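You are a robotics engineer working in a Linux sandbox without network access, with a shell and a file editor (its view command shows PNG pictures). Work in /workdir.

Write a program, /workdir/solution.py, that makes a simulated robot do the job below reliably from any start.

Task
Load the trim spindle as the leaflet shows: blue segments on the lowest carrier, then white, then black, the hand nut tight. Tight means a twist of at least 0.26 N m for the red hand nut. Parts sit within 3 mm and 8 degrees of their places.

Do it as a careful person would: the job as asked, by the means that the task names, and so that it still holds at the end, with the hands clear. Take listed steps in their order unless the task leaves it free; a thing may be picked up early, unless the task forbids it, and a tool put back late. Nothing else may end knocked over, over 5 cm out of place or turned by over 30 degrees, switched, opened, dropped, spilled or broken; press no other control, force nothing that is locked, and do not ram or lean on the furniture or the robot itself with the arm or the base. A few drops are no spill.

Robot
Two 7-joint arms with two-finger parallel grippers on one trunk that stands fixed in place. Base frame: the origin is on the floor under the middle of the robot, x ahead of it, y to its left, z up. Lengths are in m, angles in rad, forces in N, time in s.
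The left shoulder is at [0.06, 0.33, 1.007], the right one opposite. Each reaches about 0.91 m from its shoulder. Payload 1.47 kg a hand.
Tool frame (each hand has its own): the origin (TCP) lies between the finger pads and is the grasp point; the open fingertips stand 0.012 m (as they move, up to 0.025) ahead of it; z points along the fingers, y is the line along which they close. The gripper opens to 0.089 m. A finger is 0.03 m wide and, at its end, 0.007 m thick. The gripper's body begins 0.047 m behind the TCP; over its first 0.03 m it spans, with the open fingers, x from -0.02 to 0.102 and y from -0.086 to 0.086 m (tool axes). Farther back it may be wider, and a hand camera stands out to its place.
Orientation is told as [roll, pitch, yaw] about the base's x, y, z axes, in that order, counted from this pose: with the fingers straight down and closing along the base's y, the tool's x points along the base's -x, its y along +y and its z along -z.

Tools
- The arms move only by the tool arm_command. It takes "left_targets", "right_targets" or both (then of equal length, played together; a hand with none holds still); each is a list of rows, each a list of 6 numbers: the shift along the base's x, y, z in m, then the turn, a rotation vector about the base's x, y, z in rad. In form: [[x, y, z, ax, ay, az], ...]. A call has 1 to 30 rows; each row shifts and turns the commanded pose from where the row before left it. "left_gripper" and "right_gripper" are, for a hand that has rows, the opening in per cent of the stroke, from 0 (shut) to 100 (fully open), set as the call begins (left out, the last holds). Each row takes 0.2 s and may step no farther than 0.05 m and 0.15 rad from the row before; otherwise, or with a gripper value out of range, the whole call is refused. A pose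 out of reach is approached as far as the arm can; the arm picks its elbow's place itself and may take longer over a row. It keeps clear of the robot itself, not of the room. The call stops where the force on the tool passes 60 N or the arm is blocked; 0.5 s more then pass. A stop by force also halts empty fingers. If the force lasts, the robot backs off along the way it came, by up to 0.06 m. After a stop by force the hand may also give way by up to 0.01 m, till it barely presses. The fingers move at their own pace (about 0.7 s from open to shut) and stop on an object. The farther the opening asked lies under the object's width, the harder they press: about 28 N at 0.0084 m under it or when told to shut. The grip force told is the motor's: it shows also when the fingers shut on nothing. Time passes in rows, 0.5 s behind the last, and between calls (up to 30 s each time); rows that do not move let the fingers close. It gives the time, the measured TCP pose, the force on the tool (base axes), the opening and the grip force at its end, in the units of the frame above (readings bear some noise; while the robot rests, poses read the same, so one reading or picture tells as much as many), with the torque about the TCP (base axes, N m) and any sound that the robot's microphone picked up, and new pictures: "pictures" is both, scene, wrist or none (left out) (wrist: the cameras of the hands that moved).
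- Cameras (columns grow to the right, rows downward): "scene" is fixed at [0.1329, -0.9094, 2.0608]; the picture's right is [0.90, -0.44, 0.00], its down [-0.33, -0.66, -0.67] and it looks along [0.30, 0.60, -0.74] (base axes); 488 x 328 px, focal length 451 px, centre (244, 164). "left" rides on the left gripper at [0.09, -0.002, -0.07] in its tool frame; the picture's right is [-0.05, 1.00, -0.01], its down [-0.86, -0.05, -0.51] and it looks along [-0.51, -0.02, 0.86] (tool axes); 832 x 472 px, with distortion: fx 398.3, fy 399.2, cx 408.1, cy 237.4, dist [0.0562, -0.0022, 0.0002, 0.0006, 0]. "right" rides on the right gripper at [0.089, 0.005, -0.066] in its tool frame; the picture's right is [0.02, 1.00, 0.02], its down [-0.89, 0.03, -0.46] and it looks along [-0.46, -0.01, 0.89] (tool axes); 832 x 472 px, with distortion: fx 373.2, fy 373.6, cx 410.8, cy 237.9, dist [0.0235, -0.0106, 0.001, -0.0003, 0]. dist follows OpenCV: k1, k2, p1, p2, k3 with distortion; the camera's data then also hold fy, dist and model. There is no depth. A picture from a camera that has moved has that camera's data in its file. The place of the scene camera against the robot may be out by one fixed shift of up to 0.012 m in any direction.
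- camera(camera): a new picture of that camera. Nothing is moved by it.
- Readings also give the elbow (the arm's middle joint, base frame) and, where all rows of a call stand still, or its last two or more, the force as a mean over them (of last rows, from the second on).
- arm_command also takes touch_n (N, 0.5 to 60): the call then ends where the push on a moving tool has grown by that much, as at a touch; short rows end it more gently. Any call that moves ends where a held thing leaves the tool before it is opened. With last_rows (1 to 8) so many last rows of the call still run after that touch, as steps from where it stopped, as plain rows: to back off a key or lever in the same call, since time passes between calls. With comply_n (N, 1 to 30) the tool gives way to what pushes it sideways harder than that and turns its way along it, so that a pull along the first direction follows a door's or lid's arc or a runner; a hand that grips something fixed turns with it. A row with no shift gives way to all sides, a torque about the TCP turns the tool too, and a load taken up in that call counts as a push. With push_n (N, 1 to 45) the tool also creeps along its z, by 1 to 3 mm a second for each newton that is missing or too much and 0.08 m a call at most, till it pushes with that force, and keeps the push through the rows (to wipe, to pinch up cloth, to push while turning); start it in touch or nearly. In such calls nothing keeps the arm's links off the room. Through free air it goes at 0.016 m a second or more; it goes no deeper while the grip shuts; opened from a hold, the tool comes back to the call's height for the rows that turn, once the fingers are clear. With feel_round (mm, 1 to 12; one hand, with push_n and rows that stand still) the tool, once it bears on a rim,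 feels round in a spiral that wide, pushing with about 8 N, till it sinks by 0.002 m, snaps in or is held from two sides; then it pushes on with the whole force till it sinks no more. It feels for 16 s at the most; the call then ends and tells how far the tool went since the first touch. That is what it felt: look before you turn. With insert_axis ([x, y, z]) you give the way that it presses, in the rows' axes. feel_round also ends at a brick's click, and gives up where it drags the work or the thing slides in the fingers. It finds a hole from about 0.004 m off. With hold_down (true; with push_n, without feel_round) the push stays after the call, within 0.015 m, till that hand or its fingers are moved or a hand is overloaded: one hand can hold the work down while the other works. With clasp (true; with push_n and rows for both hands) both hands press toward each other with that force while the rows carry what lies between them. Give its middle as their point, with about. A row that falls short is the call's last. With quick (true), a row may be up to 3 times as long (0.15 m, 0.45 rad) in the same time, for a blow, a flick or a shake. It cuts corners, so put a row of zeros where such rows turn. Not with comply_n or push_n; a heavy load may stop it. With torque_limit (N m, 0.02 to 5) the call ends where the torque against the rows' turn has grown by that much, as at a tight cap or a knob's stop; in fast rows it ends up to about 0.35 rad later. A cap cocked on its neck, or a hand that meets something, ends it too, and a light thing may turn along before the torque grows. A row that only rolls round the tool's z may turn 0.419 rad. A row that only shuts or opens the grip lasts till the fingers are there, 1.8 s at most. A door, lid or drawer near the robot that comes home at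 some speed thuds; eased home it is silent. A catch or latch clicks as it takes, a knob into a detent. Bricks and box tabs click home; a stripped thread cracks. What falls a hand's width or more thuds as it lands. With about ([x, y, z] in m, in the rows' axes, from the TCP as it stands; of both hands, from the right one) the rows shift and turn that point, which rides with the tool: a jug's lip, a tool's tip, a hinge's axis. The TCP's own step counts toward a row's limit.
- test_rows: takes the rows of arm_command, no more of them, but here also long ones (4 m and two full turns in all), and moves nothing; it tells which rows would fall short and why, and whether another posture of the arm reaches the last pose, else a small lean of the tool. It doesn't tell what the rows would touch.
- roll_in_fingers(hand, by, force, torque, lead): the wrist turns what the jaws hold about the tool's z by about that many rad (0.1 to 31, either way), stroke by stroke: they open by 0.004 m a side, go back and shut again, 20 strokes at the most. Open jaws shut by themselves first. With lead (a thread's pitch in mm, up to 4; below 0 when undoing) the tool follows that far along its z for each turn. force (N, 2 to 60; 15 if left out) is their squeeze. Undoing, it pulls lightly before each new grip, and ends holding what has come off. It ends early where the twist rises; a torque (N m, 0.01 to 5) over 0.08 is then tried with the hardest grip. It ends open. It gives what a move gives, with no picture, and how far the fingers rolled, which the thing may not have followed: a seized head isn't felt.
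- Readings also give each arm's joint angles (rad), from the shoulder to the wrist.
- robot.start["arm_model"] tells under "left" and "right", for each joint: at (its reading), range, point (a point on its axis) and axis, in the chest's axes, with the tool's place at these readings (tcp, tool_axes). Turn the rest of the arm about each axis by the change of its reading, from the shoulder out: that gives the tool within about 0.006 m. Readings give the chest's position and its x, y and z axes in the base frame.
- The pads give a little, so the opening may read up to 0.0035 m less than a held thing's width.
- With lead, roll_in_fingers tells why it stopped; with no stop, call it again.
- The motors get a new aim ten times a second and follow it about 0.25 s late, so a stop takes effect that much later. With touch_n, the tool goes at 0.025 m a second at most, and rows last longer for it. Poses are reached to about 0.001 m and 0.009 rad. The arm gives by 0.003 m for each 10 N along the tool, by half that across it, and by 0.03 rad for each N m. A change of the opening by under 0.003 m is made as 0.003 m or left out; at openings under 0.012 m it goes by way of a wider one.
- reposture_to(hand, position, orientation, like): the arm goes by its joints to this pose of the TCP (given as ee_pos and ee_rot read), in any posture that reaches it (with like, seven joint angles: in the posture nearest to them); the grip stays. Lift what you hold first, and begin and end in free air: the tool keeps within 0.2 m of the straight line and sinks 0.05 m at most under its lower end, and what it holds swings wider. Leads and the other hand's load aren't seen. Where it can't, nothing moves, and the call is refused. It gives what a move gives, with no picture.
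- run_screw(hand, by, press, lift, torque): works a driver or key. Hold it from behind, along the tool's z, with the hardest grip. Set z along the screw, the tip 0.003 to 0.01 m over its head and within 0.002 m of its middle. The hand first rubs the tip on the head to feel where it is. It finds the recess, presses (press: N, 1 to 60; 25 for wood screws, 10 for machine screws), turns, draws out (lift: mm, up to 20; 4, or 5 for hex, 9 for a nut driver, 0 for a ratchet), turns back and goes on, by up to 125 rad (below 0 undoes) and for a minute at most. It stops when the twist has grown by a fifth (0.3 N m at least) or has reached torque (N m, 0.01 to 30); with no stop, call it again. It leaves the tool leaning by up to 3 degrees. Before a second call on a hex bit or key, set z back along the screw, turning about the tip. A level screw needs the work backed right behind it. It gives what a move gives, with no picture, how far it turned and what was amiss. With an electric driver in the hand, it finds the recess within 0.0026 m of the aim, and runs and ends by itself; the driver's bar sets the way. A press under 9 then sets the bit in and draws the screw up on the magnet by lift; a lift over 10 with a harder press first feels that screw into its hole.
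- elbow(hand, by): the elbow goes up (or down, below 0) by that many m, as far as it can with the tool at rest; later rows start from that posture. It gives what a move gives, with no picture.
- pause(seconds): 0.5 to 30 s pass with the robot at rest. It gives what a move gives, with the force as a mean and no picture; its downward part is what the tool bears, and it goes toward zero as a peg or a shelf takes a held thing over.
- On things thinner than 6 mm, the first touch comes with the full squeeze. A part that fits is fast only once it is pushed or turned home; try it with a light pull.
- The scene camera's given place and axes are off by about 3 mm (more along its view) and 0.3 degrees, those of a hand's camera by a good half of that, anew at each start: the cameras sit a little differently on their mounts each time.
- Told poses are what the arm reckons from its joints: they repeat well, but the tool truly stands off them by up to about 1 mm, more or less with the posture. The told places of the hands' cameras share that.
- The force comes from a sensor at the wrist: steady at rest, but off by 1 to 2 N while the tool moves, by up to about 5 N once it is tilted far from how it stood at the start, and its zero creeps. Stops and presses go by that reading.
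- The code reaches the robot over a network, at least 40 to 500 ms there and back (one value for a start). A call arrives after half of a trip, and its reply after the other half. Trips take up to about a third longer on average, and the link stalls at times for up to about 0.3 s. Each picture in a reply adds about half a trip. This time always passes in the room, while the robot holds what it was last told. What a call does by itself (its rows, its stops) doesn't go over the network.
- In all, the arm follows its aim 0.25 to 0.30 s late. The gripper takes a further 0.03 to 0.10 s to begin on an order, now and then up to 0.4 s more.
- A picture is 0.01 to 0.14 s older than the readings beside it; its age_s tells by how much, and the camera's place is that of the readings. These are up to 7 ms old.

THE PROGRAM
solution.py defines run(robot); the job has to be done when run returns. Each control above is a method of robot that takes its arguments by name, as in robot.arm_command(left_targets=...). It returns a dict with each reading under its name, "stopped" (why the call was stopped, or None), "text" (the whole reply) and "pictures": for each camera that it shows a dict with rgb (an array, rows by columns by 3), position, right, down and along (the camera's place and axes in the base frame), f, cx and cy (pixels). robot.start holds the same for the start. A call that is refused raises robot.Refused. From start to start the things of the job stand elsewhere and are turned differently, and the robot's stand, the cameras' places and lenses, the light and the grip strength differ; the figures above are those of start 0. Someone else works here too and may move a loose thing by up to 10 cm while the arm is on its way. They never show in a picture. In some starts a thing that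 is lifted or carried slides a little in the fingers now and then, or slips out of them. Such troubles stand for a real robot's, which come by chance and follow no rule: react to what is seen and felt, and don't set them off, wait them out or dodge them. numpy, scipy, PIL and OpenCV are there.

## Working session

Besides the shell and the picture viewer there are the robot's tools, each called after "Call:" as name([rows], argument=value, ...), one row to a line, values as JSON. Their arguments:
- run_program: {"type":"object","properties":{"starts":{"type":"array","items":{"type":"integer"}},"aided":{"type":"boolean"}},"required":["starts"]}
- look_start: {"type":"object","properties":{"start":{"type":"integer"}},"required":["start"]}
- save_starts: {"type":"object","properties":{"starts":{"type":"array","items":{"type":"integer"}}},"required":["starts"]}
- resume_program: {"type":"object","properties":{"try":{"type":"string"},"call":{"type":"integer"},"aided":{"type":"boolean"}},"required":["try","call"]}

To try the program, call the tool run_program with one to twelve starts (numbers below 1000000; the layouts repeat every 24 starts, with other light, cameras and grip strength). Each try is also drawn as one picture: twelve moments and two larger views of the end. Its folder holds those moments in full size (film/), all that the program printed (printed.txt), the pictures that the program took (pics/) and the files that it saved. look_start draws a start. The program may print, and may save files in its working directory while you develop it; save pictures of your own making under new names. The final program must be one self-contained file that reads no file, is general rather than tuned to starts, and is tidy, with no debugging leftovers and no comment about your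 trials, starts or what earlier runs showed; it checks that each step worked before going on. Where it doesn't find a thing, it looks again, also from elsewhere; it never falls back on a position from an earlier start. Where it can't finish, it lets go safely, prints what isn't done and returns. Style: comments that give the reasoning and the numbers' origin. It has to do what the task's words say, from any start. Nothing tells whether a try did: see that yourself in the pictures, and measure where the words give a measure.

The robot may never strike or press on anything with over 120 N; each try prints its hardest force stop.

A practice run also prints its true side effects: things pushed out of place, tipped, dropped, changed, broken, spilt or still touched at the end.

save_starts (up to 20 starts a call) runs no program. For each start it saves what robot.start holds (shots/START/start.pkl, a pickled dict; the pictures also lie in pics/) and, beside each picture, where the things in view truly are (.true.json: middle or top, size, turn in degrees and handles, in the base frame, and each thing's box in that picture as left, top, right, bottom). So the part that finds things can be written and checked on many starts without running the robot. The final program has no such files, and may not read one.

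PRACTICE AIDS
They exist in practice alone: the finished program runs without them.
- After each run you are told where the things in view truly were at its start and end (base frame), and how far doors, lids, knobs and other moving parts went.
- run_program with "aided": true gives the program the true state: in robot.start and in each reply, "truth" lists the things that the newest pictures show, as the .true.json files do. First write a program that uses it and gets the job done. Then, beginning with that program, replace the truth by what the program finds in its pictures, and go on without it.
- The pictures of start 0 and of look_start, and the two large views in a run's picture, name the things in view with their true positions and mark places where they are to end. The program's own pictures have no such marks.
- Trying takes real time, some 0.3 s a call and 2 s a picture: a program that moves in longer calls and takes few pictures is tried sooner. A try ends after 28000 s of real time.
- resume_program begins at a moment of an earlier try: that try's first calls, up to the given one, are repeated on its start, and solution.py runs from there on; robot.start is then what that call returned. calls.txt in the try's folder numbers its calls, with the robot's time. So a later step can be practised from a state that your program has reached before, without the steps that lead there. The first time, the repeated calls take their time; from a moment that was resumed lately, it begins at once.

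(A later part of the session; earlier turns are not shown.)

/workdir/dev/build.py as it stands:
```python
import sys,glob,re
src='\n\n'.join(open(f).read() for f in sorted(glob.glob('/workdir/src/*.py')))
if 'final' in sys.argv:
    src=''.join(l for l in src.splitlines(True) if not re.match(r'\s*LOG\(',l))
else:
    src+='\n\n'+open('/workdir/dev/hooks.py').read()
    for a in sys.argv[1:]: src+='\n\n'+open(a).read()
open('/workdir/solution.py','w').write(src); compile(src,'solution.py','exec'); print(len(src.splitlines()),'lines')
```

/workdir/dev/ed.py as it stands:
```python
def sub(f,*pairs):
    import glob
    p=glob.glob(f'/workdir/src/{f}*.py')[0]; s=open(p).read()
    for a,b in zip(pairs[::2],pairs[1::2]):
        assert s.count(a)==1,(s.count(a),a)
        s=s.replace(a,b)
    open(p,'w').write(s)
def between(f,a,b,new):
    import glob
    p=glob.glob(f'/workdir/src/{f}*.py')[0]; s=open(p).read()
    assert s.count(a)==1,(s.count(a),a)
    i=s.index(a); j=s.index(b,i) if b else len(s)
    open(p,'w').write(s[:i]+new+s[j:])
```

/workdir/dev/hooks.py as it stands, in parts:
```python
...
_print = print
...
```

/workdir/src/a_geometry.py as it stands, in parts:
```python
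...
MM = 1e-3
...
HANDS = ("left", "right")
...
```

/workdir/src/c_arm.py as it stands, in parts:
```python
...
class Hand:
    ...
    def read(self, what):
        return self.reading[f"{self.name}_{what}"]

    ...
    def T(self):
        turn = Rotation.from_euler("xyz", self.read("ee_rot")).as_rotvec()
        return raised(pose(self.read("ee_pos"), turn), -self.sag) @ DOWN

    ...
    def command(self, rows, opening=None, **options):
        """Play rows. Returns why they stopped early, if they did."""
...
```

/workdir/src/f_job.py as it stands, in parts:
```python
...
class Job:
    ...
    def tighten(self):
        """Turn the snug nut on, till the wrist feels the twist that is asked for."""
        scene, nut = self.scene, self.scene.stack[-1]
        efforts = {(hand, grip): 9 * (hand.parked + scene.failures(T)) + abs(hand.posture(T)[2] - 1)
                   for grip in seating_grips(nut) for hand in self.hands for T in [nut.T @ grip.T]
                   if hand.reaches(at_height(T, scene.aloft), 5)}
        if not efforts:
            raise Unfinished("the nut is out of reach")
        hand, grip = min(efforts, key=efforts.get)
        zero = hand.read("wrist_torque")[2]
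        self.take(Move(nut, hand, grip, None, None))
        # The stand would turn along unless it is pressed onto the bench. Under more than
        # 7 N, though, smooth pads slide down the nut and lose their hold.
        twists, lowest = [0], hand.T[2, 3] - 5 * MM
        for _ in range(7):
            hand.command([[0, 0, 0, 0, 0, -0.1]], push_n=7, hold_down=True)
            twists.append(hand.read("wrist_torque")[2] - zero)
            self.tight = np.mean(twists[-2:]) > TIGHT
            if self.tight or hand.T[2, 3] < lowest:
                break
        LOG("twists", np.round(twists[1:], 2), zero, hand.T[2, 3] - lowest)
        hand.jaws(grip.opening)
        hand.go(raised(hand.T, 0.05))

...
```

Call:
run_program(starts=[21,7,22,13], aided=true)

```text
start 21: the program ran to its end; ended at 1170 s after 388 calls; force stops 0; side effects: none; picture: runs/027_start21/film.png
truly, at the start (base frame, m): spindle stand middle [0.687, 0.233, 0.811], turned -64.0 degrees; trim carrier middle [0.559, 0.359, 0.764], turned -80.0 degrees; blue trim segment middle [0.569, -0.077, 0.755], turned -67.0 degrees; blue trim segment middle [0.546, 0.085, 0.755], turned -81.0 degrees; blue trim segment middle [0.874, -0.06, 0.755], turned 71.0 degrees; blue trim segment middle [0.717, -0.18, 0.755], turned -101.0 degrees; trim carrier middle [0.704, 0.37, 0.764], turned -102.0 degrees; white trim segment middle [0.556, 0.009, 0.755], turned -114.0 degrees; white trim segment middle [0.638, -0.155, 0.755], turned -117.0 degrees; white trim segment middle [0.722, 0.083, 0.755], turned 93.0 degrees; white trim segment middle [0.781, 0.022, 0.755], turned -126.0 degrees; trim carrier middle [0.651, 0.544, 0.764], turned -58.0 degrees; black trim segment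 middle [0.632, 0.066, 0.755], turned -95.0 degrees; black trim segment middle [0.669, -0.028, 0.755], turned -66.0 degrees; black trim segment middle [0.768, 0.105, 0.755], turned -85.0 degrees; black trim segment middle [0.704, -0.018, 0.755], turned -80.0 degrees
truly, at the end (base frame, m): spindle stand middle [0.642, 0.235, 0.811], turned -51.0 degrees; trim carrier middle [0.642, 0.234, 0.812], turned -51.0 degrees; trim carrier middle [0.642, 0.235, 0.78], turned -142.0 degrees; trim carrier middle [0.642, 0.235, 0.844], turned -50.0 degrees; black trim segment middle [0.67, 0.201, 0.839], turned -141.0 degrees; black trim segment middle [0.614, 0.268, 0.839], turned 40.0 degrees; black trim segment middle [0.676, 0.263, 0.839], turned -50.0 degrees; black trim segment middle [0.608, 0.207, 0.839], turned 129.0 degrees; red hand nut middle [0.642, 0.235, 0.87], turned -119.0 degrees; runner block middle [0.603, -0.281, 0.759], turned -42.0 degrees
The spindle is loaded and its nut is tight.

start 7: the program ran to its end; ended at 1226 s after 397 calls; force stops 0; side effects: none; picture: runs/027_start7/film.png
truly, at the start (base frame, m): spindle stand middle [0.642, 0.295, 0.79], turned -75.0 degrees; trim carrier middle [0.479, 0.428, 0.746], turned -81.0 degrees; blue trim segment middle [0.664, 0.034, 0.737], turned -74.0 degrees; blue trim segment middle [0.718, -0.091, 0.737], turned -61.0 degrees; blue trim segment middle [0.666, 0.167, 0.737], turned -79.0 degrees; blue trim segment middle [0.787, 0.221, 0.737], turned -81.0 degrees; trim carrier middle [0.681, 0.433, 0.746], turned -82.0 degrees; white trim segment middle [0.612, 0.009, 0.737], turned -74.0 degrees; white trim segment middle [0.713, 0.032, 0.737], turned 106.0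 degrees; white trim segment middle [0.741, -0.044, 0.737], turned 96.0 degrees; white trim segment middle [0.722, 0.166, 0.737], turned -77.0 degrees; trim carrier middle [0.616, 0.604, 0.746], turned -89.0 degrees; black trim segment middle [0.571, 0.078, 0.737], turned 133.0 degrees; black trim segment middle [0.623, 0.141, 0.737], turned -76.0 degrees; black trim segment middle [0.778, 0.051, 0.737], turned -50.0 degrees; black trim segment middle [0.564, 0.006, 0.737], turned 118.0 degrees
truly, at the end (base frame, m): spindle stand middle [0.639, 0.291, 0.79], turned -53.0 degrees; trim carrier middle [0.64, 0.291, 0.791], turned -143.0 degrees; blue trim segment middle [0.605, 0.267, 0.756], turned 124.0 degrees; blue trim segment middle [0.664, 0.256, 0.756], turned -146.0 degrees; trim carrier middle [0.64, 0.291, 0.761], turned -146.0 degrees; white trim segment middle [0.606, 0.265, 0.786], turned 126.0 degrees; trim carrier middle [0.64, 0.29, 0.821], turned -143.0 degrees; black trim segment middle [0.606, 0.266, 0.816], turned 127.0 degrees; black trim segment middle [0.665, 0.257, 0.816], turned -143.0 degrees; black trim segment middle [0.615, 0.324, 0.816], turned 37.0 degrees; black trim segment middle [0.673, 0.315, 0.816], turned -54.0 degrees; red hand nut middle [0.639, 0.291, 0.846], turned 86.0 degrees
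Setback: the fingers have no proper hold of the blue segment.
The spindle is loaded and its nut is tight.

start 22: the program ran to its end; ended at 1261 s after 437 calls; force stops 0; side effects: none; picture: runs/027_start22/film.png
truly, at the start (base frame, m): spindle stand middle [0.723, 0.206, 0.789], turned -88.0 degrees; trim carrier middle [0.58, 0.391, 0.746], turned -72.0 degrees; blue trim segment middle [0.57, 0.0, 0.737], turned -112.0 degrees; blue trim segment middle [0.729, -0.063, 0.737], turned -86.0 degrees; blue trim segment middle [0.713, 0.078, 0.737], turned -85.0 degrees; blue trim segment middle [0.751, 0.085, 0.737], turned -88.0 degrees; trim carrier middle [0.731, 0.388, 0.746], turned -82.0 degrees; white trim segment middle [0.574, -0.112, 0.737], turned -56.0 degrees; white trim segment middle [0.599, 0.065, 0.737], turned -86.0 degrees; white trim segment middle [0.671, -0.005, 0.737], turned -73.0 degrees; white trim segment middle [0.801, -0.101, 0.737], turned 61.0 degrees; trim carrier middle [0.683, 0.562, 0.746], turned -81.0 degrees; black trim segment middle [0.609, -0.019, 0.737], turned -95.0 degrees; black trim segment middle [0.632, -0.14, 0.737], turned -36.0 degrees; black trim segment middle [0.627, 0.123, 0.737], turned -67.0 degrees; black trim segment middle [0.815, 0.003, 0.737], turned 75.0 degrees
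truly, at the end (base frame, m): spindle stand middle [0.644, 0.217, 0.789], turned -78.0 degrees; trim carrier middle [0.644, 0.217, 0.761], turned -81.0 degrees; blue trim segment middle [0.651, 0.176, 0.756], turned -171.0 degrees; trim carrier middle [0.645, 0.216, 0.79], turned -78.0 degrees; white trim segment middle [0.653, 0.176, 0.785], turned -167.0 degrees; white trim segment middle [0.605, 0.208, 0.785], turned 103.0 degrees; trim carrier middle [0.645, 0.216, 0.82], turned -168.0 degrees; black trim segment middle [0.684, 0.225, 0.815], turned -78.0 degrees; black trim segment middle [0.636, 0.256, 0.815], turned 12.0 degrees; black trim segment middle [0.654, 0.177, 0.815], turned -168.0 degrees; black trim segment middle [0.605, 0.208, 0.815], turned 102.0 degrees; red hand nut middle [0.644, 0.217, 0.844], turned 172.0 degrees
Setback: the white segment slipped out of the fingers.
The spindle is loaded and its nut is tight.

start 13: the program ran to its end; ended at 1406 s after 503 calls; force stops 0; side effects: none; picture: runs/027_start13/film.png
truly, at the start (base frame, m): spindle stand middle [0.719, 0.034, 0.792], turned -89.0 degrees; trim carrier middle [0.611, 0.182, 0.748], turned -112.0 degrees; blue trim segment middle [0.686, -0.085, 0.739], turned 72.0 degrees; blue trim segment middle [0.747, -0.351, 0.739], turned -72.0 degrees; blue trim segment middle [0.565, -0.172, 0.739], turned 99.0 degrees; blue trim segment middle [0.729, -0.135, 0.739], turned -67.0 degrees; trim carrier middle [0.748, 0.185, 0.748], turned -83.0 degrees; white trim segment middle [0.659, -0.295, 0.739], turned 66.0 degrees; white trim segment middle [0.564, 0.064, 0.739], turned -48.0 degrees; white trim segment middle [0.537, -0.251, 0.739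], turned -97.0 degrees; white trim segment middle [0.717, -0.231, 0.739], turned -112.0 degrees; trim carrier middle [0.868, 0.315, 0.748], turned -96.0 degrees; black trim segment middle [0.627, -0.179, 0.739], turned -93.0 degrees; black trim segment middle [0.561, -0.331, 0.739], turned -73.0 degrees; black trim segment middle [0.488, -0.201, 0.739], turned 56.0 degrees; black trim segment middle [0.62, -0.086, 0.739], turned -87.0 degrees
truly, at the end (base frame, m): spindle stand middle [0.6, 0.046, 0.792], turned -174.0 degrees; trim carrier middle [0.6, 0.046, 0.763], turned 97.0 degrees; blue trim segment middle [0.594, 0.087, 0.758], turned 8.0 degrees; trim carrier middle [0.6, 0.047, 0.793], turned -174.0 degrees; white trim segment middle [0.596, 0.087, 0.788], turned 6.0 degrees; trim carrier middle [0.6, 0.047, 0.822], turned -174.0 degrees; black trim segment middle [0.56, 0.042, 0.817], turned 96.0 degrees; black trim segment middle [0.605, 0.006, 0.817], turned -174.0 degrees; black trim segment middle [0.641, 0.051, 0.817], turned -84.0 degrees; black trim segment middle [0.596, 0.087, 0.817], turned 7.0 degrees; red hand nut middle [0.6, 0.046, 0.847], turned -55.0 degrees; runner block middle [0.518, -0.412, 0.744], turned -119.0 degrees; end stop middle [0.577, -0.505, 0.744], turned -101.0 degrees
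Setback: the blue segment slipped out of the fingers.
Setback: the white segment slipped out of the fingers.
Setback: the fingers have no proper hold of the white segment.
Setback: the white segment slipped out of the fingers.
The spindle is loaded and its nut is tight.
```

```bash
cd /workdir/runs && for s in 21 7 22 13; do r=027_start$s; echo $r; grep -E "twists|roll|short" $r/log.txt | cut -c1-170; grep -B3 -A2 "'touch_n': 14" $r/calls_log.txt | sed -E 's/ E\[.*\] w/ w/; s/(left|right)_targets//' | cut -c1-190 | head -6; done; grep -B2 -A4 PRINT 027_start13/log.txt | cut -c1-150
```

```text
027_start21
1029.2 v84 roll nut (None, 17.628) [-1.   0.5 -6.5]mm [  1.5  -0.1 110.6]deg
1092.5 v84 roll nut (None, 15.708) [-0.7  0.9 -4.6]mm [  1.5  -0.1 111.4]deg
1151.4 v84 roll nut ('the twist at the wrist rose to the torque asked for', 11.222) [-0.8  0.4 -2.7]mm [ -0.1   1.4 -18.2]deg
1165.7 v86 twists [0.4  0.51] -0.01 0.005
48 124.3 arm {'': '1x[0.0, 0.0, 1.0, 0.0, 0.0, 0.0]'} -> [686.3 232.4 836.9] [ 0.4 -0.1 26.8] F[0.6, 0.0, -4.6] T[-0.15, -0.07, -0.09] w0.012 g27.4 
49 125.2 arm {'': '1x[0.0, 0.0, 1.0, 0.0, 0.0, 0.0]'} -> [686.4 232.4 836.9] [ 0.4 -0.1 26.7] F[1.2, -0.3, -7.6] T[-0.13, -0.03, -0.07] w0.012 g27.9 
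50 126.1 arm {'': '1x[0.0, 0.0, 1.0, 0.0, 0.0, 0.0]'} -> [686.3 232.6 837. ] [ 0.4 -0.1 26.9] F[1.8, -0.5, -11.2] T[-0.03, -0.05, -0.06] w0.012 g27.8 
51 128.8 arm {'touch_n': 14, '': '10x[-46.3, 1.4, 0.0, -0.4, -0.1, 12.6]'} -> [640.7 234.2 837.4] [-0.2 -0.1 39.6] F[2.7, 0.5, -10.6] T[-0.01, 0.03, 0.0] w0.012 g28.4 
52 129.7 arm {'': '1x[0.0, 0.0, -4.0, 0.0, 0.0, 0.0]'} -> [641.2 234.4 837. ] [-0.1  0.  39.5] F[1.7, 0.8, -4.1] T[0.0, 0.05, 0.0] w0.012 g28.2 
53 131.6 arm {'left_gripper': 29.255203661142556, '': '1x[0.0, 0.0, 0.0, 0.0, 0.0, 0.0]'} -> [640.2 234.2 836.9] [-0.1  0.1 39.5] F[0.0, 0.2, 0.0] T[-0.03, 0.0, 0.0] w0.0259 g0.2 
027_start7
1073.6 v91 roll nut (None, 16.406) [ 1.   0.6 -4.2]mm [ 0.1 -0.1 41.2]deg
1133.0 v91 roll nut (None, 10.245) [ 0.6 -0.1 -2.3]mm [ 0.9  0.1 87.7]deg
1202.8 v91 roll nut ('the twist at the wrist rose to the torque asked for', 14.486) [0.3 0.7 1.4]mm [ -0.    1.  -26.5]deg
1221.6 v93 twists [0.22 0.04 0.28 0.34 0.42] 0.01 0.003
48 122.2 arm {'': '1x[0.0, 0.0, 1.0, 0.0, 0.0, 0.0]'} -> [640.1 295.6 815.6] [-0.1  0.1 15.8] F[2.6, -0.6, -4.0] T[-0.04, -0.11, -0.02] w0.0112 g28.2 
49 123.1 arm {'': '1x[0.0, 0.0, 1.0, 0.0, 0.0, 0.0]'} -> [639.7 295.5 815.4] [ 0.   0.2 15.8] F[1.2, -0.5, -6.1] T[0.02, -0.08, -0.02] w0.0112 g28.0 
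50 124.0 arm {'': '1x[0.0, 0.0, 1.0, 0.0, 0.0, 0.0]'} -> [639.8 295.5 815.4] [ 0.   0.3 15.8] F[-0.5, 0.2, -10.0] T[-0.02, -0.06, 0.01] w0.0112 g27.9 
51 125.4 arm {'touch_n': 14, '': '4x[0.2, -5.5, 0.0, 0.1, -0.3, 26.2]'} -> [640.  289.1 816.4] [ 0.1 -0.1 41.8] F[-0.5, -0.3, -9.0] T[-0.07, 0.01, 0.01] w0.0112 g27.3 
52 126.3 arm {'': '1x[0.0, 0.0, -4.0, 0.0, 0.0, 0.0]'} -> [640.6 290.3 816.4] [ 0.1 -0.1 41.8] F[-4.3, 0.4, 0.2] T[-0.05, 0.06, 0.02] w0.0112 g28.0 
53 128.6 arm {'left_gripper': 28.458932572372735, '': '1x[0.0, 0.0, 0.0, 0.0, 0.0, 0.0]'} -> [640.6 290.  815.3] [ 0.1 -0.1 41.8] F[-0.1, 0.1, 0.1] T[-0.01, -0.01, 0.01] w0.0252 g0.2 
027_start22
1139.7 v98 roll nut (None, 17.977) [ 0.5 -0.  -3.9]mm [ -0.2   0.1 130.4]deg
1203.1 v98 roll nut (None, 15.708) [ 0.5 -0.6 -2.4]mm [ -0.1   0.2 130.8]deg
1238.8 v98 roll nut ('the twist at the wrist rose to the torque asked for', 5.393) [ 0.9  0.1 -2.4]mm [-0.3  0.  28.7]deg
1256.7 v100 twists [0.22 0.31 0.33 0.37] -0.01 0.0048
47 118.3 arm {'': '1x[0.0, 0.0, 1.0, 0.0, 0.0, 0.0]'} -> [722.3 205.9 814.9] [ 0.   0.2 91.1] F[-1.2, 0.5, -4.9] T[0.03, 0.07, 0.05] w0.0112 g27.5 
48 119.2 arm {'': '1x[0.0, 0.0, 1.0, 0.0, 0.0, 0.0]'} -> [722.2 205.8 814.9] [-0.1  0.2 91. ] F[0.7, -0.3, -8.3] T[0.02, 0.02, 0.02] w0.0112 g28.3 
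49 120.1 arm {'': '1x[0.0, 0.0, 1.0, 0.0, 0.0, 0.0]'} -> [721.8 206.1 815. ] [-0.1  0.2 90.9] F[0.2, 0.0, -10.4] T[0.01, 0.03, 0.0] w0.0112 g27.8 
50 124.2 arm {'touch_n': 14, '': '17x[-81.8, 11.9, 0.0, 0.1, 0.2, 27.1]'} -> [640.3 217.7 816. ] [ -0.2  -0.3 118.2] F[0.2, 0.1, -10.0] T[-0.04, 0.06, -0.01] w0.0112 g28.0 
51 125.1 arm {'': '1x[0.0, 0.0, -4.0, 0.0, 0.0, 0.0]'} -> [640.8 217.7 816. ] [ -0.3  -0.3 118.2] F[-2.6, 0.7, -0.3] T[-0.06, 0.09, -0.03] w0.0112 g27.7 
52 127.0 arm {'left_gripper': 28.227090595559446, '': '1x[0.0, 0.0, 0.0, 0.0, 0.0, 0.0]'} -> [641.  217.7 814.8] [ -0.3  -0.3 118.2] F[0.1, -0.1, -0.1] T[0.02, 0.02, 0.0] w0.0248 g0.1 
027_start13
 867.8 v92 short [-1.3 -0.   9.3]mm [-0.  -0.1 -0. ]deg
1233.2 v119 roll nut (None, 16.93) [ 3.7  3.4 -3.3]mm [ 0.9  0.1 69.4]deg
1297.6 v119 roll nut (None, 15.708) [ 2.4  5.1 -2.1]mm [ 0.9  0.1 69.5]deg
1346.2 v119 roll nut ('the twist at the wrist rose to the torque asked for', 8.517) [ 0.2  3.7 -0.1]mm [  1.3   0.3 -37.6]deg
1366.9 v121 twists [0.17 0.28 0.27 0.32 0.32 0.21 0.36] 0 0.0047
1385.0 v122 twists [0.2  0.26 0.28 0.3  0.25 0.3  0.07] 0.01 0.0047
1401.6 v123 twists [0.3  0.27 0.23 0.36 0.34] -0.01 0.0048
58 144.8 arm {'': '1x[0.0, 0.0, 1.0, 0.0, 0.0, 0.0]'} -> [716.2  33.4 818.6] [ -0.1 -20.    2.6] F[0.9, -0.4, -2.5] T[0.14, 0.17, -0.11] w0.0112 g27.6 
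59 145.6 arm {'': '1x[0.0, 0.0, 1.0, 0.0, 0.0, 0.0]'} -> [716.2  33.5 818.6] [ -0.2 -19.9   2.8] F[1.2, -1.0, -5.9] T[0.11, 0.07, 0.0] w0.0112 g27.6 
60 146.4 arm {'': '1x[0.0, 0.0, 1.0, 0.0, 0.0, 0.0]'} -> [716.2  33.7 818.6] [ -0.2 -19.9   2.8] F[0.4, -0.8, -8.7] T[0.04, 0.02, -0.01] w0.0112 g27.7 
61 151.8 arm {'touch_n': 14, '': '24x[-118.1, 7.4, 0.0, 0.3, -0.0, 23.7]'} -> [598.8  41.7 819. ] [  0.3 -20.3  25.9] F[0.8, 0.0, -11.2] T[0.02, 0.11, 0.03] w0.0112 g27.7 
62 152.7 arm {'': '1x[0.0, 0.0, -3.0, 0.0, 0.0, 0.0]'} -> [599.8  40.4 818.7] [  0.2 -20.3  26. ] F[1.7, 0.0, -1.4] T[-0.03, 0.12, 0.04] w0.0112 g27.3 
63 154.5 arm {'left_gripper': 28.24731015060694, '': '1x[0.0, 0.0, 0.0, 0.0, 0.0, 0.0]'} -> [598.3  41.2 818.6] [  0.1 -20.4  26.2] F[0.5, -0.1, -0.1] T[0.03, 0.07, 0.01] w0.0248 g0.0 
 227.5 v24 MOVE blue segment at [0.686, -0.084] 162 right lean -9 w 58 tw 0 SEAT
 244.2 v25 way 32 0.1944 [ 50  50  50  87  88  89  89 151 151 151  64]
 246.6 v25 PRINT Setback: the blue segment slipped out of the fingers.
 282.8 v32 examine blue segment [np.float64(0.65), np.float64(0.65), np.float64(0.55), np.float64(0.53)] [687.5 -84.2 735.5]mm [  3.   -0.8 168.7]deg
 282.8 v32 MOVE blue segment at [0.687, -0.084] 169 right lean -9 w 58 tw 0 SEAT
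 312.6 v33 way 32 0.1327 [50 50 50 50 50 50 50 50 50 50 64]
 323.5 v34 held blue segment [0.52 0.5 ] [-0.2 -0.2  0. ]mm [ 0.  -0.3 -0.3]deg
--
 498.1 v51 MOVE white segment at [0.536, -0.095] 73 left lean 0 w 58 tw 0 SEAT
 511.1 v52 way 33 0.2399 [ 50  50  78  78  78  81  81  81 110 110  96]
 513.6 v52 PRINT Setback: the white segment slipped out of the fingers.
 548.7 v59 examine white segment [np.float64(0.63), np.float64(0.63), np.float64(0.33), np.float64(0.33)] [540.2 -91.1 735.1]mm [-0.7  0.5 80.6]deg
 548.7 v59 MOVE white segment at [0.54, -0.091] 81 right lean 0 w 58 tw 0 SEAT
 579.3 v60 way 34 0.2286 [50 50 53 53 66 66 66 66 81 86 86 95]
 592.0 v61 held white segment [0.56 0.55] [-0.4 -0.4  0.2]mm [-0.  -0.5  0. ]deg
--
 690.8 v72 seated white segment 0.7983 [-0.6  0.2  0. ]mm [ 0.2 -2.  -0.2]deg
 692.0 v72 MOVE white segment at [0.66, -0.295] 157 right lean 0 w 58 tw 0 SEAT
 709.7 v73 PRINT Setback: the fingers have no proper hold of the white segment.
 747.9 v80 examine white segment [np.float64(0.59), np.float64(0.59), np.float64(0.58), np.float64(0.34)] [ 677.3 -220.5  735.2]mm [ -1.   -0.1 155.4]
 747.9 v80 MOVE white segment at [0.677, -0.22] 155 right lean 0 w 58 tw 0 SEAT
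 775.5 v81 way 32 0.2987 [50 50 50 50 50 50 50 50 53 95 95]
 780.5 v81 PRINT Setback: the white segment slipped out of the fingers.
 817.6 v88 examine white segment [np.float64(0.59), np.float64(0.58), np.float64(0.58), np.float64(0.43)] [ 688.4 -164.8  735.8]mm [  0.   -0.5 100. ]
 817.6 v88 MOVE white segment at [0.688, -0.165] 100 right lean 0 w 58 tw 0 SEAT
 845.2 v89 way 33 0.2439 [50 50 50 50 50 50 50 50 53 90 93]
 858.7 v90 held white segment [0.51 0.55] [1.1 0.  0.6]mm [-0.2 -2.5  0.3]deg
--
1385.0 v122 twists [0.2  0.26 0.28 0.3  0.25 0.3  0.07] 0.01 0.0047
1401.6 v123 twists [0.3  0.27 0.23 0.36 0.34] -0.01 0.0048
1403.6 v123 PRINT The spindle is loaded and its nut is tight.
```

```bash
cd /workdir/dev && ls -t x_*.py | head -3; cat $(ls -t x_*.py | head -1); grep -n "hold_down" ../runs/027_start13/calls_log.txt | head -2 | cut -c1-100;  awk '$1>=462 && $1<=473' ../runs/027_start13/calls_log.txt | sed -E 's/ E\[.*\] w/ w/; s/(left|right)_targets//' | cut -c1-220
```

```text
x_drop3.py
x_drop2.py
x_drop.py
def _work(self):
    self.get_acquainted(); scene = self.scene
    rng = np.random.default_rng(int(scene.stand.T[0,3]*1e6))
    for cycle in range(6):
        shape = [Segment, Nut, Segment][cycle % 3]
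        P = Planner(scene, self.hands, False); parts = [p for p in scene.loose if p.shape is shape]; rng.shuffle(parts)
        move = first(P.put_aside(p, (p.T, p.T)) for p in parts)
        if not move: continue
        try:
            self.take(move); hand = move.hand; part = hand.held
            goal = raised(move.place, 0.025) @ inv(part.T); way = [*self.low_way(hand, goal), goal]
            k = rng.integers(1, max(2, len(way) // 2))
            hand.go(*way[:k], raised(way[k-1], rng.uniform(0, 0.03) + 0.06 * (shape is Nut)), rests=0); at = hand.T @ part.T; hand.held = None
            hand.jaws(hand.read('width') + 0.006)
            print(f'DROP {part} h {(at[2,3]-scene.bench)*1e3:.0f}')
        except Setback as e: print('S', e)
        upset = True
        for _ in range(6):
            try:
                if upset:
                    for hand in self.hands: self.empty(hand)
                if upset or scene.missing(): self.find_everything()
                upset = False
                if scene.missing(): print('MISSING'); return
                strays = [p for p in scene.loose if p.astray]
                if not strays: break
                print('  stray', [(str(p), round(p.roll() / DEG), round(tilt_of(p.T) / DEG)) for p in strays])
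                careful, bold = (Planner(scene, self.hands, b) for b in (False, True))
                move = careful.tidy_one() or bold.tidy_one() or bold.make_room()
                LOG('MOVE', move); self.take(move); self.set_down(move.hand, move.place)
            except Setback as e: print('S', e); upset = True
        else: return print('GAVE UP')
Job.work = _work
346:468 1361.9 arm {'push_n': 7, 'hold_down': True, 'right_targets': '1x[0.0, 0.0, 0.0, 0.0, 0.0, -5
347:469 1362.8 arm {'push_n': 7, 'hold_down': True, 'right_targets': '1x[0.0, 0.0, 0.0, 0.0, 0.0, -5
463 1353.4 arm {'right_gripper': 100.0, '': '21x[0.3, 0.7, -7.9, -1.0, -1.4, 111.8]'} -> [599.5  41.7 891.3] [ -0.2   0.1 -93.6] F[-0.3, 0.4, -0.7] T[-0.08, -0.02, 0.0] w0.0887 g0.0 
465 1356.8 arm {'right_gripper': 54.250527619026066, '': '4x[0.1, 0.7, 6.0, -0.1, -0.2, -0.2]'} -> [599.3  42.9 897.3] [  0.1  -0.2 -93.6] F[-0.4, 0.7, -0.5] T[-0.12, -0.05, 0.01] w0.0488 g0.0 
466 1358.6 arm {'touch_n': 6, '': '6x[0.3, -0.5, -27.9, 0.2, 0.1, -0.2]'} -> [599.8  41.3 869.6] [ -0.2   0.2 -94.1] F[-0.3, 0.4, -0.4] T[-0.08, -0.01, 0.0] w0.0488 g0.0 
467 1361.0 arm {'right_gripper': 0.0, '': '1x[0.0, 0.0, 0.0, 0.0, 0.0, 0.0]'} -> [599.7  41.7 869.2] [ -0.2   0.2 -94.1] F[1.5, 1.0, -0.5] T[-0.03, 0.12, -0.1] w0.0348 g27.2 
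468 1361.9 arm {'push_n': 7, 'hold_down': True, '': '1x[0.0, 0.0, 0.0, 0.0, 0.0, -5.7]'} -> [599.8  42.  869.2] [ -0.2   0.3 -99.5] F[-1.0, 0.0, 2.3] T[-0.06, 0.16, 0.17] w0.0348 g27.9  TEXT clock: 1361.9 | left_ee_pos: 
469 1362.8 arm {'push_n': 7, 'hold_down': True, '': '1x[0.0, 0.0, 0.0, 0.0, 0.0, -5.7]'} -> [600.9  42.5 869.2] [  -0.1    0.5 -104.9] F[-2.1, -0.6, 6.6] T[-0.1, 0.11, 0.28] w0.0348 g27.7  TEXT clock: 1362.8 | left_ee_po
470 1363.7 arm {'push_n': 7, 'hold_down': True, '': '1x[0.0, 0.0, 0.0, 0.0, 0.0, -5.7]'} -> [600.7  42.7 869.1] [  -0.1    0.3 -110.6] F[-0.5, -0.1, 5.9] T[-0.14, 0.13, 0.27] w0.0348 g28.1  TEXT clock: 1363.7 | left_ee_p
471 1364.5 arm {'push_n': 7, 'hold_down': True, '': '1x[0.0, 0.0, 0.0, 0.0, 0.0, -5.7]'} -> [601.   43.1 869.2] [   0.     0.6 -116.3] F[0.4, 0.8, 6.4] T[0.08, -0.01, 0.32] w0.0348 g27.8  TEXT clock: 1364.5 | left_ee_pos
472 1365.3 arm {'push_n': 7, 'hold_down': True, '': '1x[0.0, 0.0, 0.0, 0.0, 0.0, -5.7]'} -> [600.9  42.4 868.9] [   0.     0.5 -122.3] F[0.3, 0.7, 6.6] T[-0.21, -0.1, 0.32] w0.0348 g27.6  TEXT clock: 1365.3 | left_ee_pos
473 1366.1 arm {'push_n': 7, 'hold_down': True, '': '1x[0.0, 0.0, 0.0, 0.0, 0.0, -5.7]'} -> [600.4  43.5 868.9] [   0.1    0.4 -127.7] F[0.8, 1.9, 6.1] T[-0.01, 0.01, 0.21] w0.0348 g27.7  TEXT clock: 1366.1 | left_ee_pos
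```

```bash
cd /workdir/dev && cat > x_press.py <<'E'
def run(robot):
    hands=[Hand.__new__(Hand) for _ in HANDS]
    for h,n in zip(hands,HANDS): h.robot,h.name,h.reading,h.sag,h.held=robot,n,robot.start,0,None
    hand=max(hands,key=lambda h:h.read('gripper_force')); z0=hand.T[2,3]; out=[]
    for press in (7,7,7,7,9,11,13,15,17,19,21,21,21):
        hand.command([[0,0,0,0,0,-0.1]],push_n=press,hold_down=True)
        out.append(f"{press}:{hand.read('wrist_torque')[2]}/{hand.read('force')[2]}/{(hand.T[2,3]-z0)*1e3:.1f}")
        if hand.T[2,3]<z0-0.005: break
    _print(*out); out=[]
    for k in range(14):
        hand.command([[0,0,0,0,0,0.05]],push_n=12,hold_down=True)
        out.append(f"{hand.read('wrist_torque')[2]}")
    _print('back',*out)
E
python build.py x_press.py; grep -n -m1 "hold_down" ../runs/027_start22/calls_log.txt ../runs/027_start7/calls_log.txt | cut -c1-100
```

```text
2154 lines
../runs/027_start22/calls_log.txt:330:431 1254.0 arm {'push_n': 7, 'hold_down': True, 'left_targets'
../runs/027_start7/calls_log.txt:296:390 1218.0 arm {'push_n': 7, 'hold_down': True, 'left_targets':
```

Call:
resume_program(try="027_start13", call=467, aided=true)

```text
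start 13: the program ran to its end; ended at 1384 s after 27 calls; force stops 0; side effects: spindle nut is still touched; spindle nut was turned back after it was tightened; picture: runs/028_start13/film.png
truly, at the start (base frame, m): spindle stand middle [0.719, 0.034, 0.792], turned -89.0 degrees; trim carrier middle [0.611, 0.182, 0.748], turned -112.0 degrees; blue trim segment middle [0.686, -0.085, 0.739], turned 72.0 degrees; blue trim segment middle [0.747, -0.351, 0.739], turned -72.0 degrees; blue trim segment middle [0.565, -0.172, 0.739], turned 99.0 degrees; blue trim segment middle [0.729, -0.135, 0.739], turned -67.0 degrees; trim carrier middle [0.748, 0.185, 0.748], turned -83.0 degrees; white trim segment middle [0.659, -0.295, 0.739], turned 66.0 degrees; white trim segment middle [0.564, 0.064, 0.739], turned -48.0 degrees; white trim segment middle [0.537, -0.251, 0.739], turned -97.0 degrees; white trim segment middle [0.717, -0.231, 0.739], turned -112.0 degrees; trim carrier middle [0.868, 0.315, 0.748], turned -96.0 degrees; black trim segment middle [0.627, -0.179, 0.739], turned -93.0 degrees; black trim segment middle [0.561, -0.331, 0.739], turned -73.0 degrees; black trim segment middle [0.488, -0.201, 0.739], turned 56.0 degrees; black trim segment middle [0.62, -0.086, 0.739], turned -87.0 degrees
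truly, at the end (base frame, m): spindle stand middle [0.602, 0.044, 0.792], turned -119.0 degrees; trim carrier middle [0.602, 0.044, 0.763], turned 152.0 degrees; blue trim segment middle [0.583, 0.007, 0.758], turned 153.0 degrees; blue trim segment middle [0.639, 0.025, 0.758], turned -117.0 degrees; blue trim segment middle [0.565, 0.063, 0.758], turned 63.0 degrees; blue trim segment middle [0.621, 0.08, 0.758], turned -28.0 degrees; trim carrier middle [0.602, 0.044, 0.793], turned -119.0 degrees; white trim segment middle [0.638, 0.024, 0.788], turned -119.0 degrees; white trim segment middle [0.622, 0.08, 0.788], turned -29.0 degrees; white trim segment middle [0.566, 0.064, 0.788], turned 61.0 degrees; white trim segment middle [0.582, 0.008, 0.788], turned 151.0 degrees; trim carrier middle [0.602, 0.044, 0.822], turned -119.0 degrees; black trim segment middle [0.583, 0.008, 0.817], turned 151.0 degrees; black trim segment middle [0.638, 0.024, 0.817], turned -119.0 degrees; black trim segment middle [0.622, 0.08, 0.817], turned -29.0 degrees; black trim segment middle [0.566, 0.063, 0.817], turned 62.0 degrees
7:0.17/2.3/0.0 7:0.28/6.6/0.0 7:0.27/5.9/-0.1 7:0.32/6.4/0.0 9:0.35/7.8/0.0 11:0.4/9.2/-0.1 13:0.4/11.4/-0.4 15:0.43/12.8/-0.5 17:0.42/14.7/-0.8 19:0.39/16.5/-1.2 21:0.38/17.1/-2.3 21:0.27/17.3/-3.6 21:0.27/18.2/-5.1
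back -0.41 -0.36 -0.23 -0.25 -0.24 -0.2 -0.15 -0.13 -0.1 -0.08 -0.08 -0.06 -0.04 -0.05
```

```bash
cd /workdir/dev && cat > e4.py <<'E'
from ed import *
sub('f','''        # The stand would turn along unless it is pressed onto the bench. Under more than
        # 7 N, though, smooth pads slide down the nut and lose their hold.
        twists, lowest = [0], hand.T[2, 3] - 5 * MM
        for _ in range(7):
            hand.command([[0, 0, 0, 0, 0, -0.1]], push_n=7, hold_down=True)
''','''        # The stand would turn along unless it is pressed onto the bench. Too hard a press,
        # though, makes smooth pads slide down the nut, so it grows only as needed.
        twists, lowest = [0], hand.T[2, 3] - 3 * MM
        for press in (7, 7, 7, 7, 9, 11, 13, 15, 17, 19):
            hand.command([[0, 0, 0, 0, 0, -0.1]], push_n=press, hold_down=True)
''')
E
python e4.py && python build.py
```

```text
2139 lines
```

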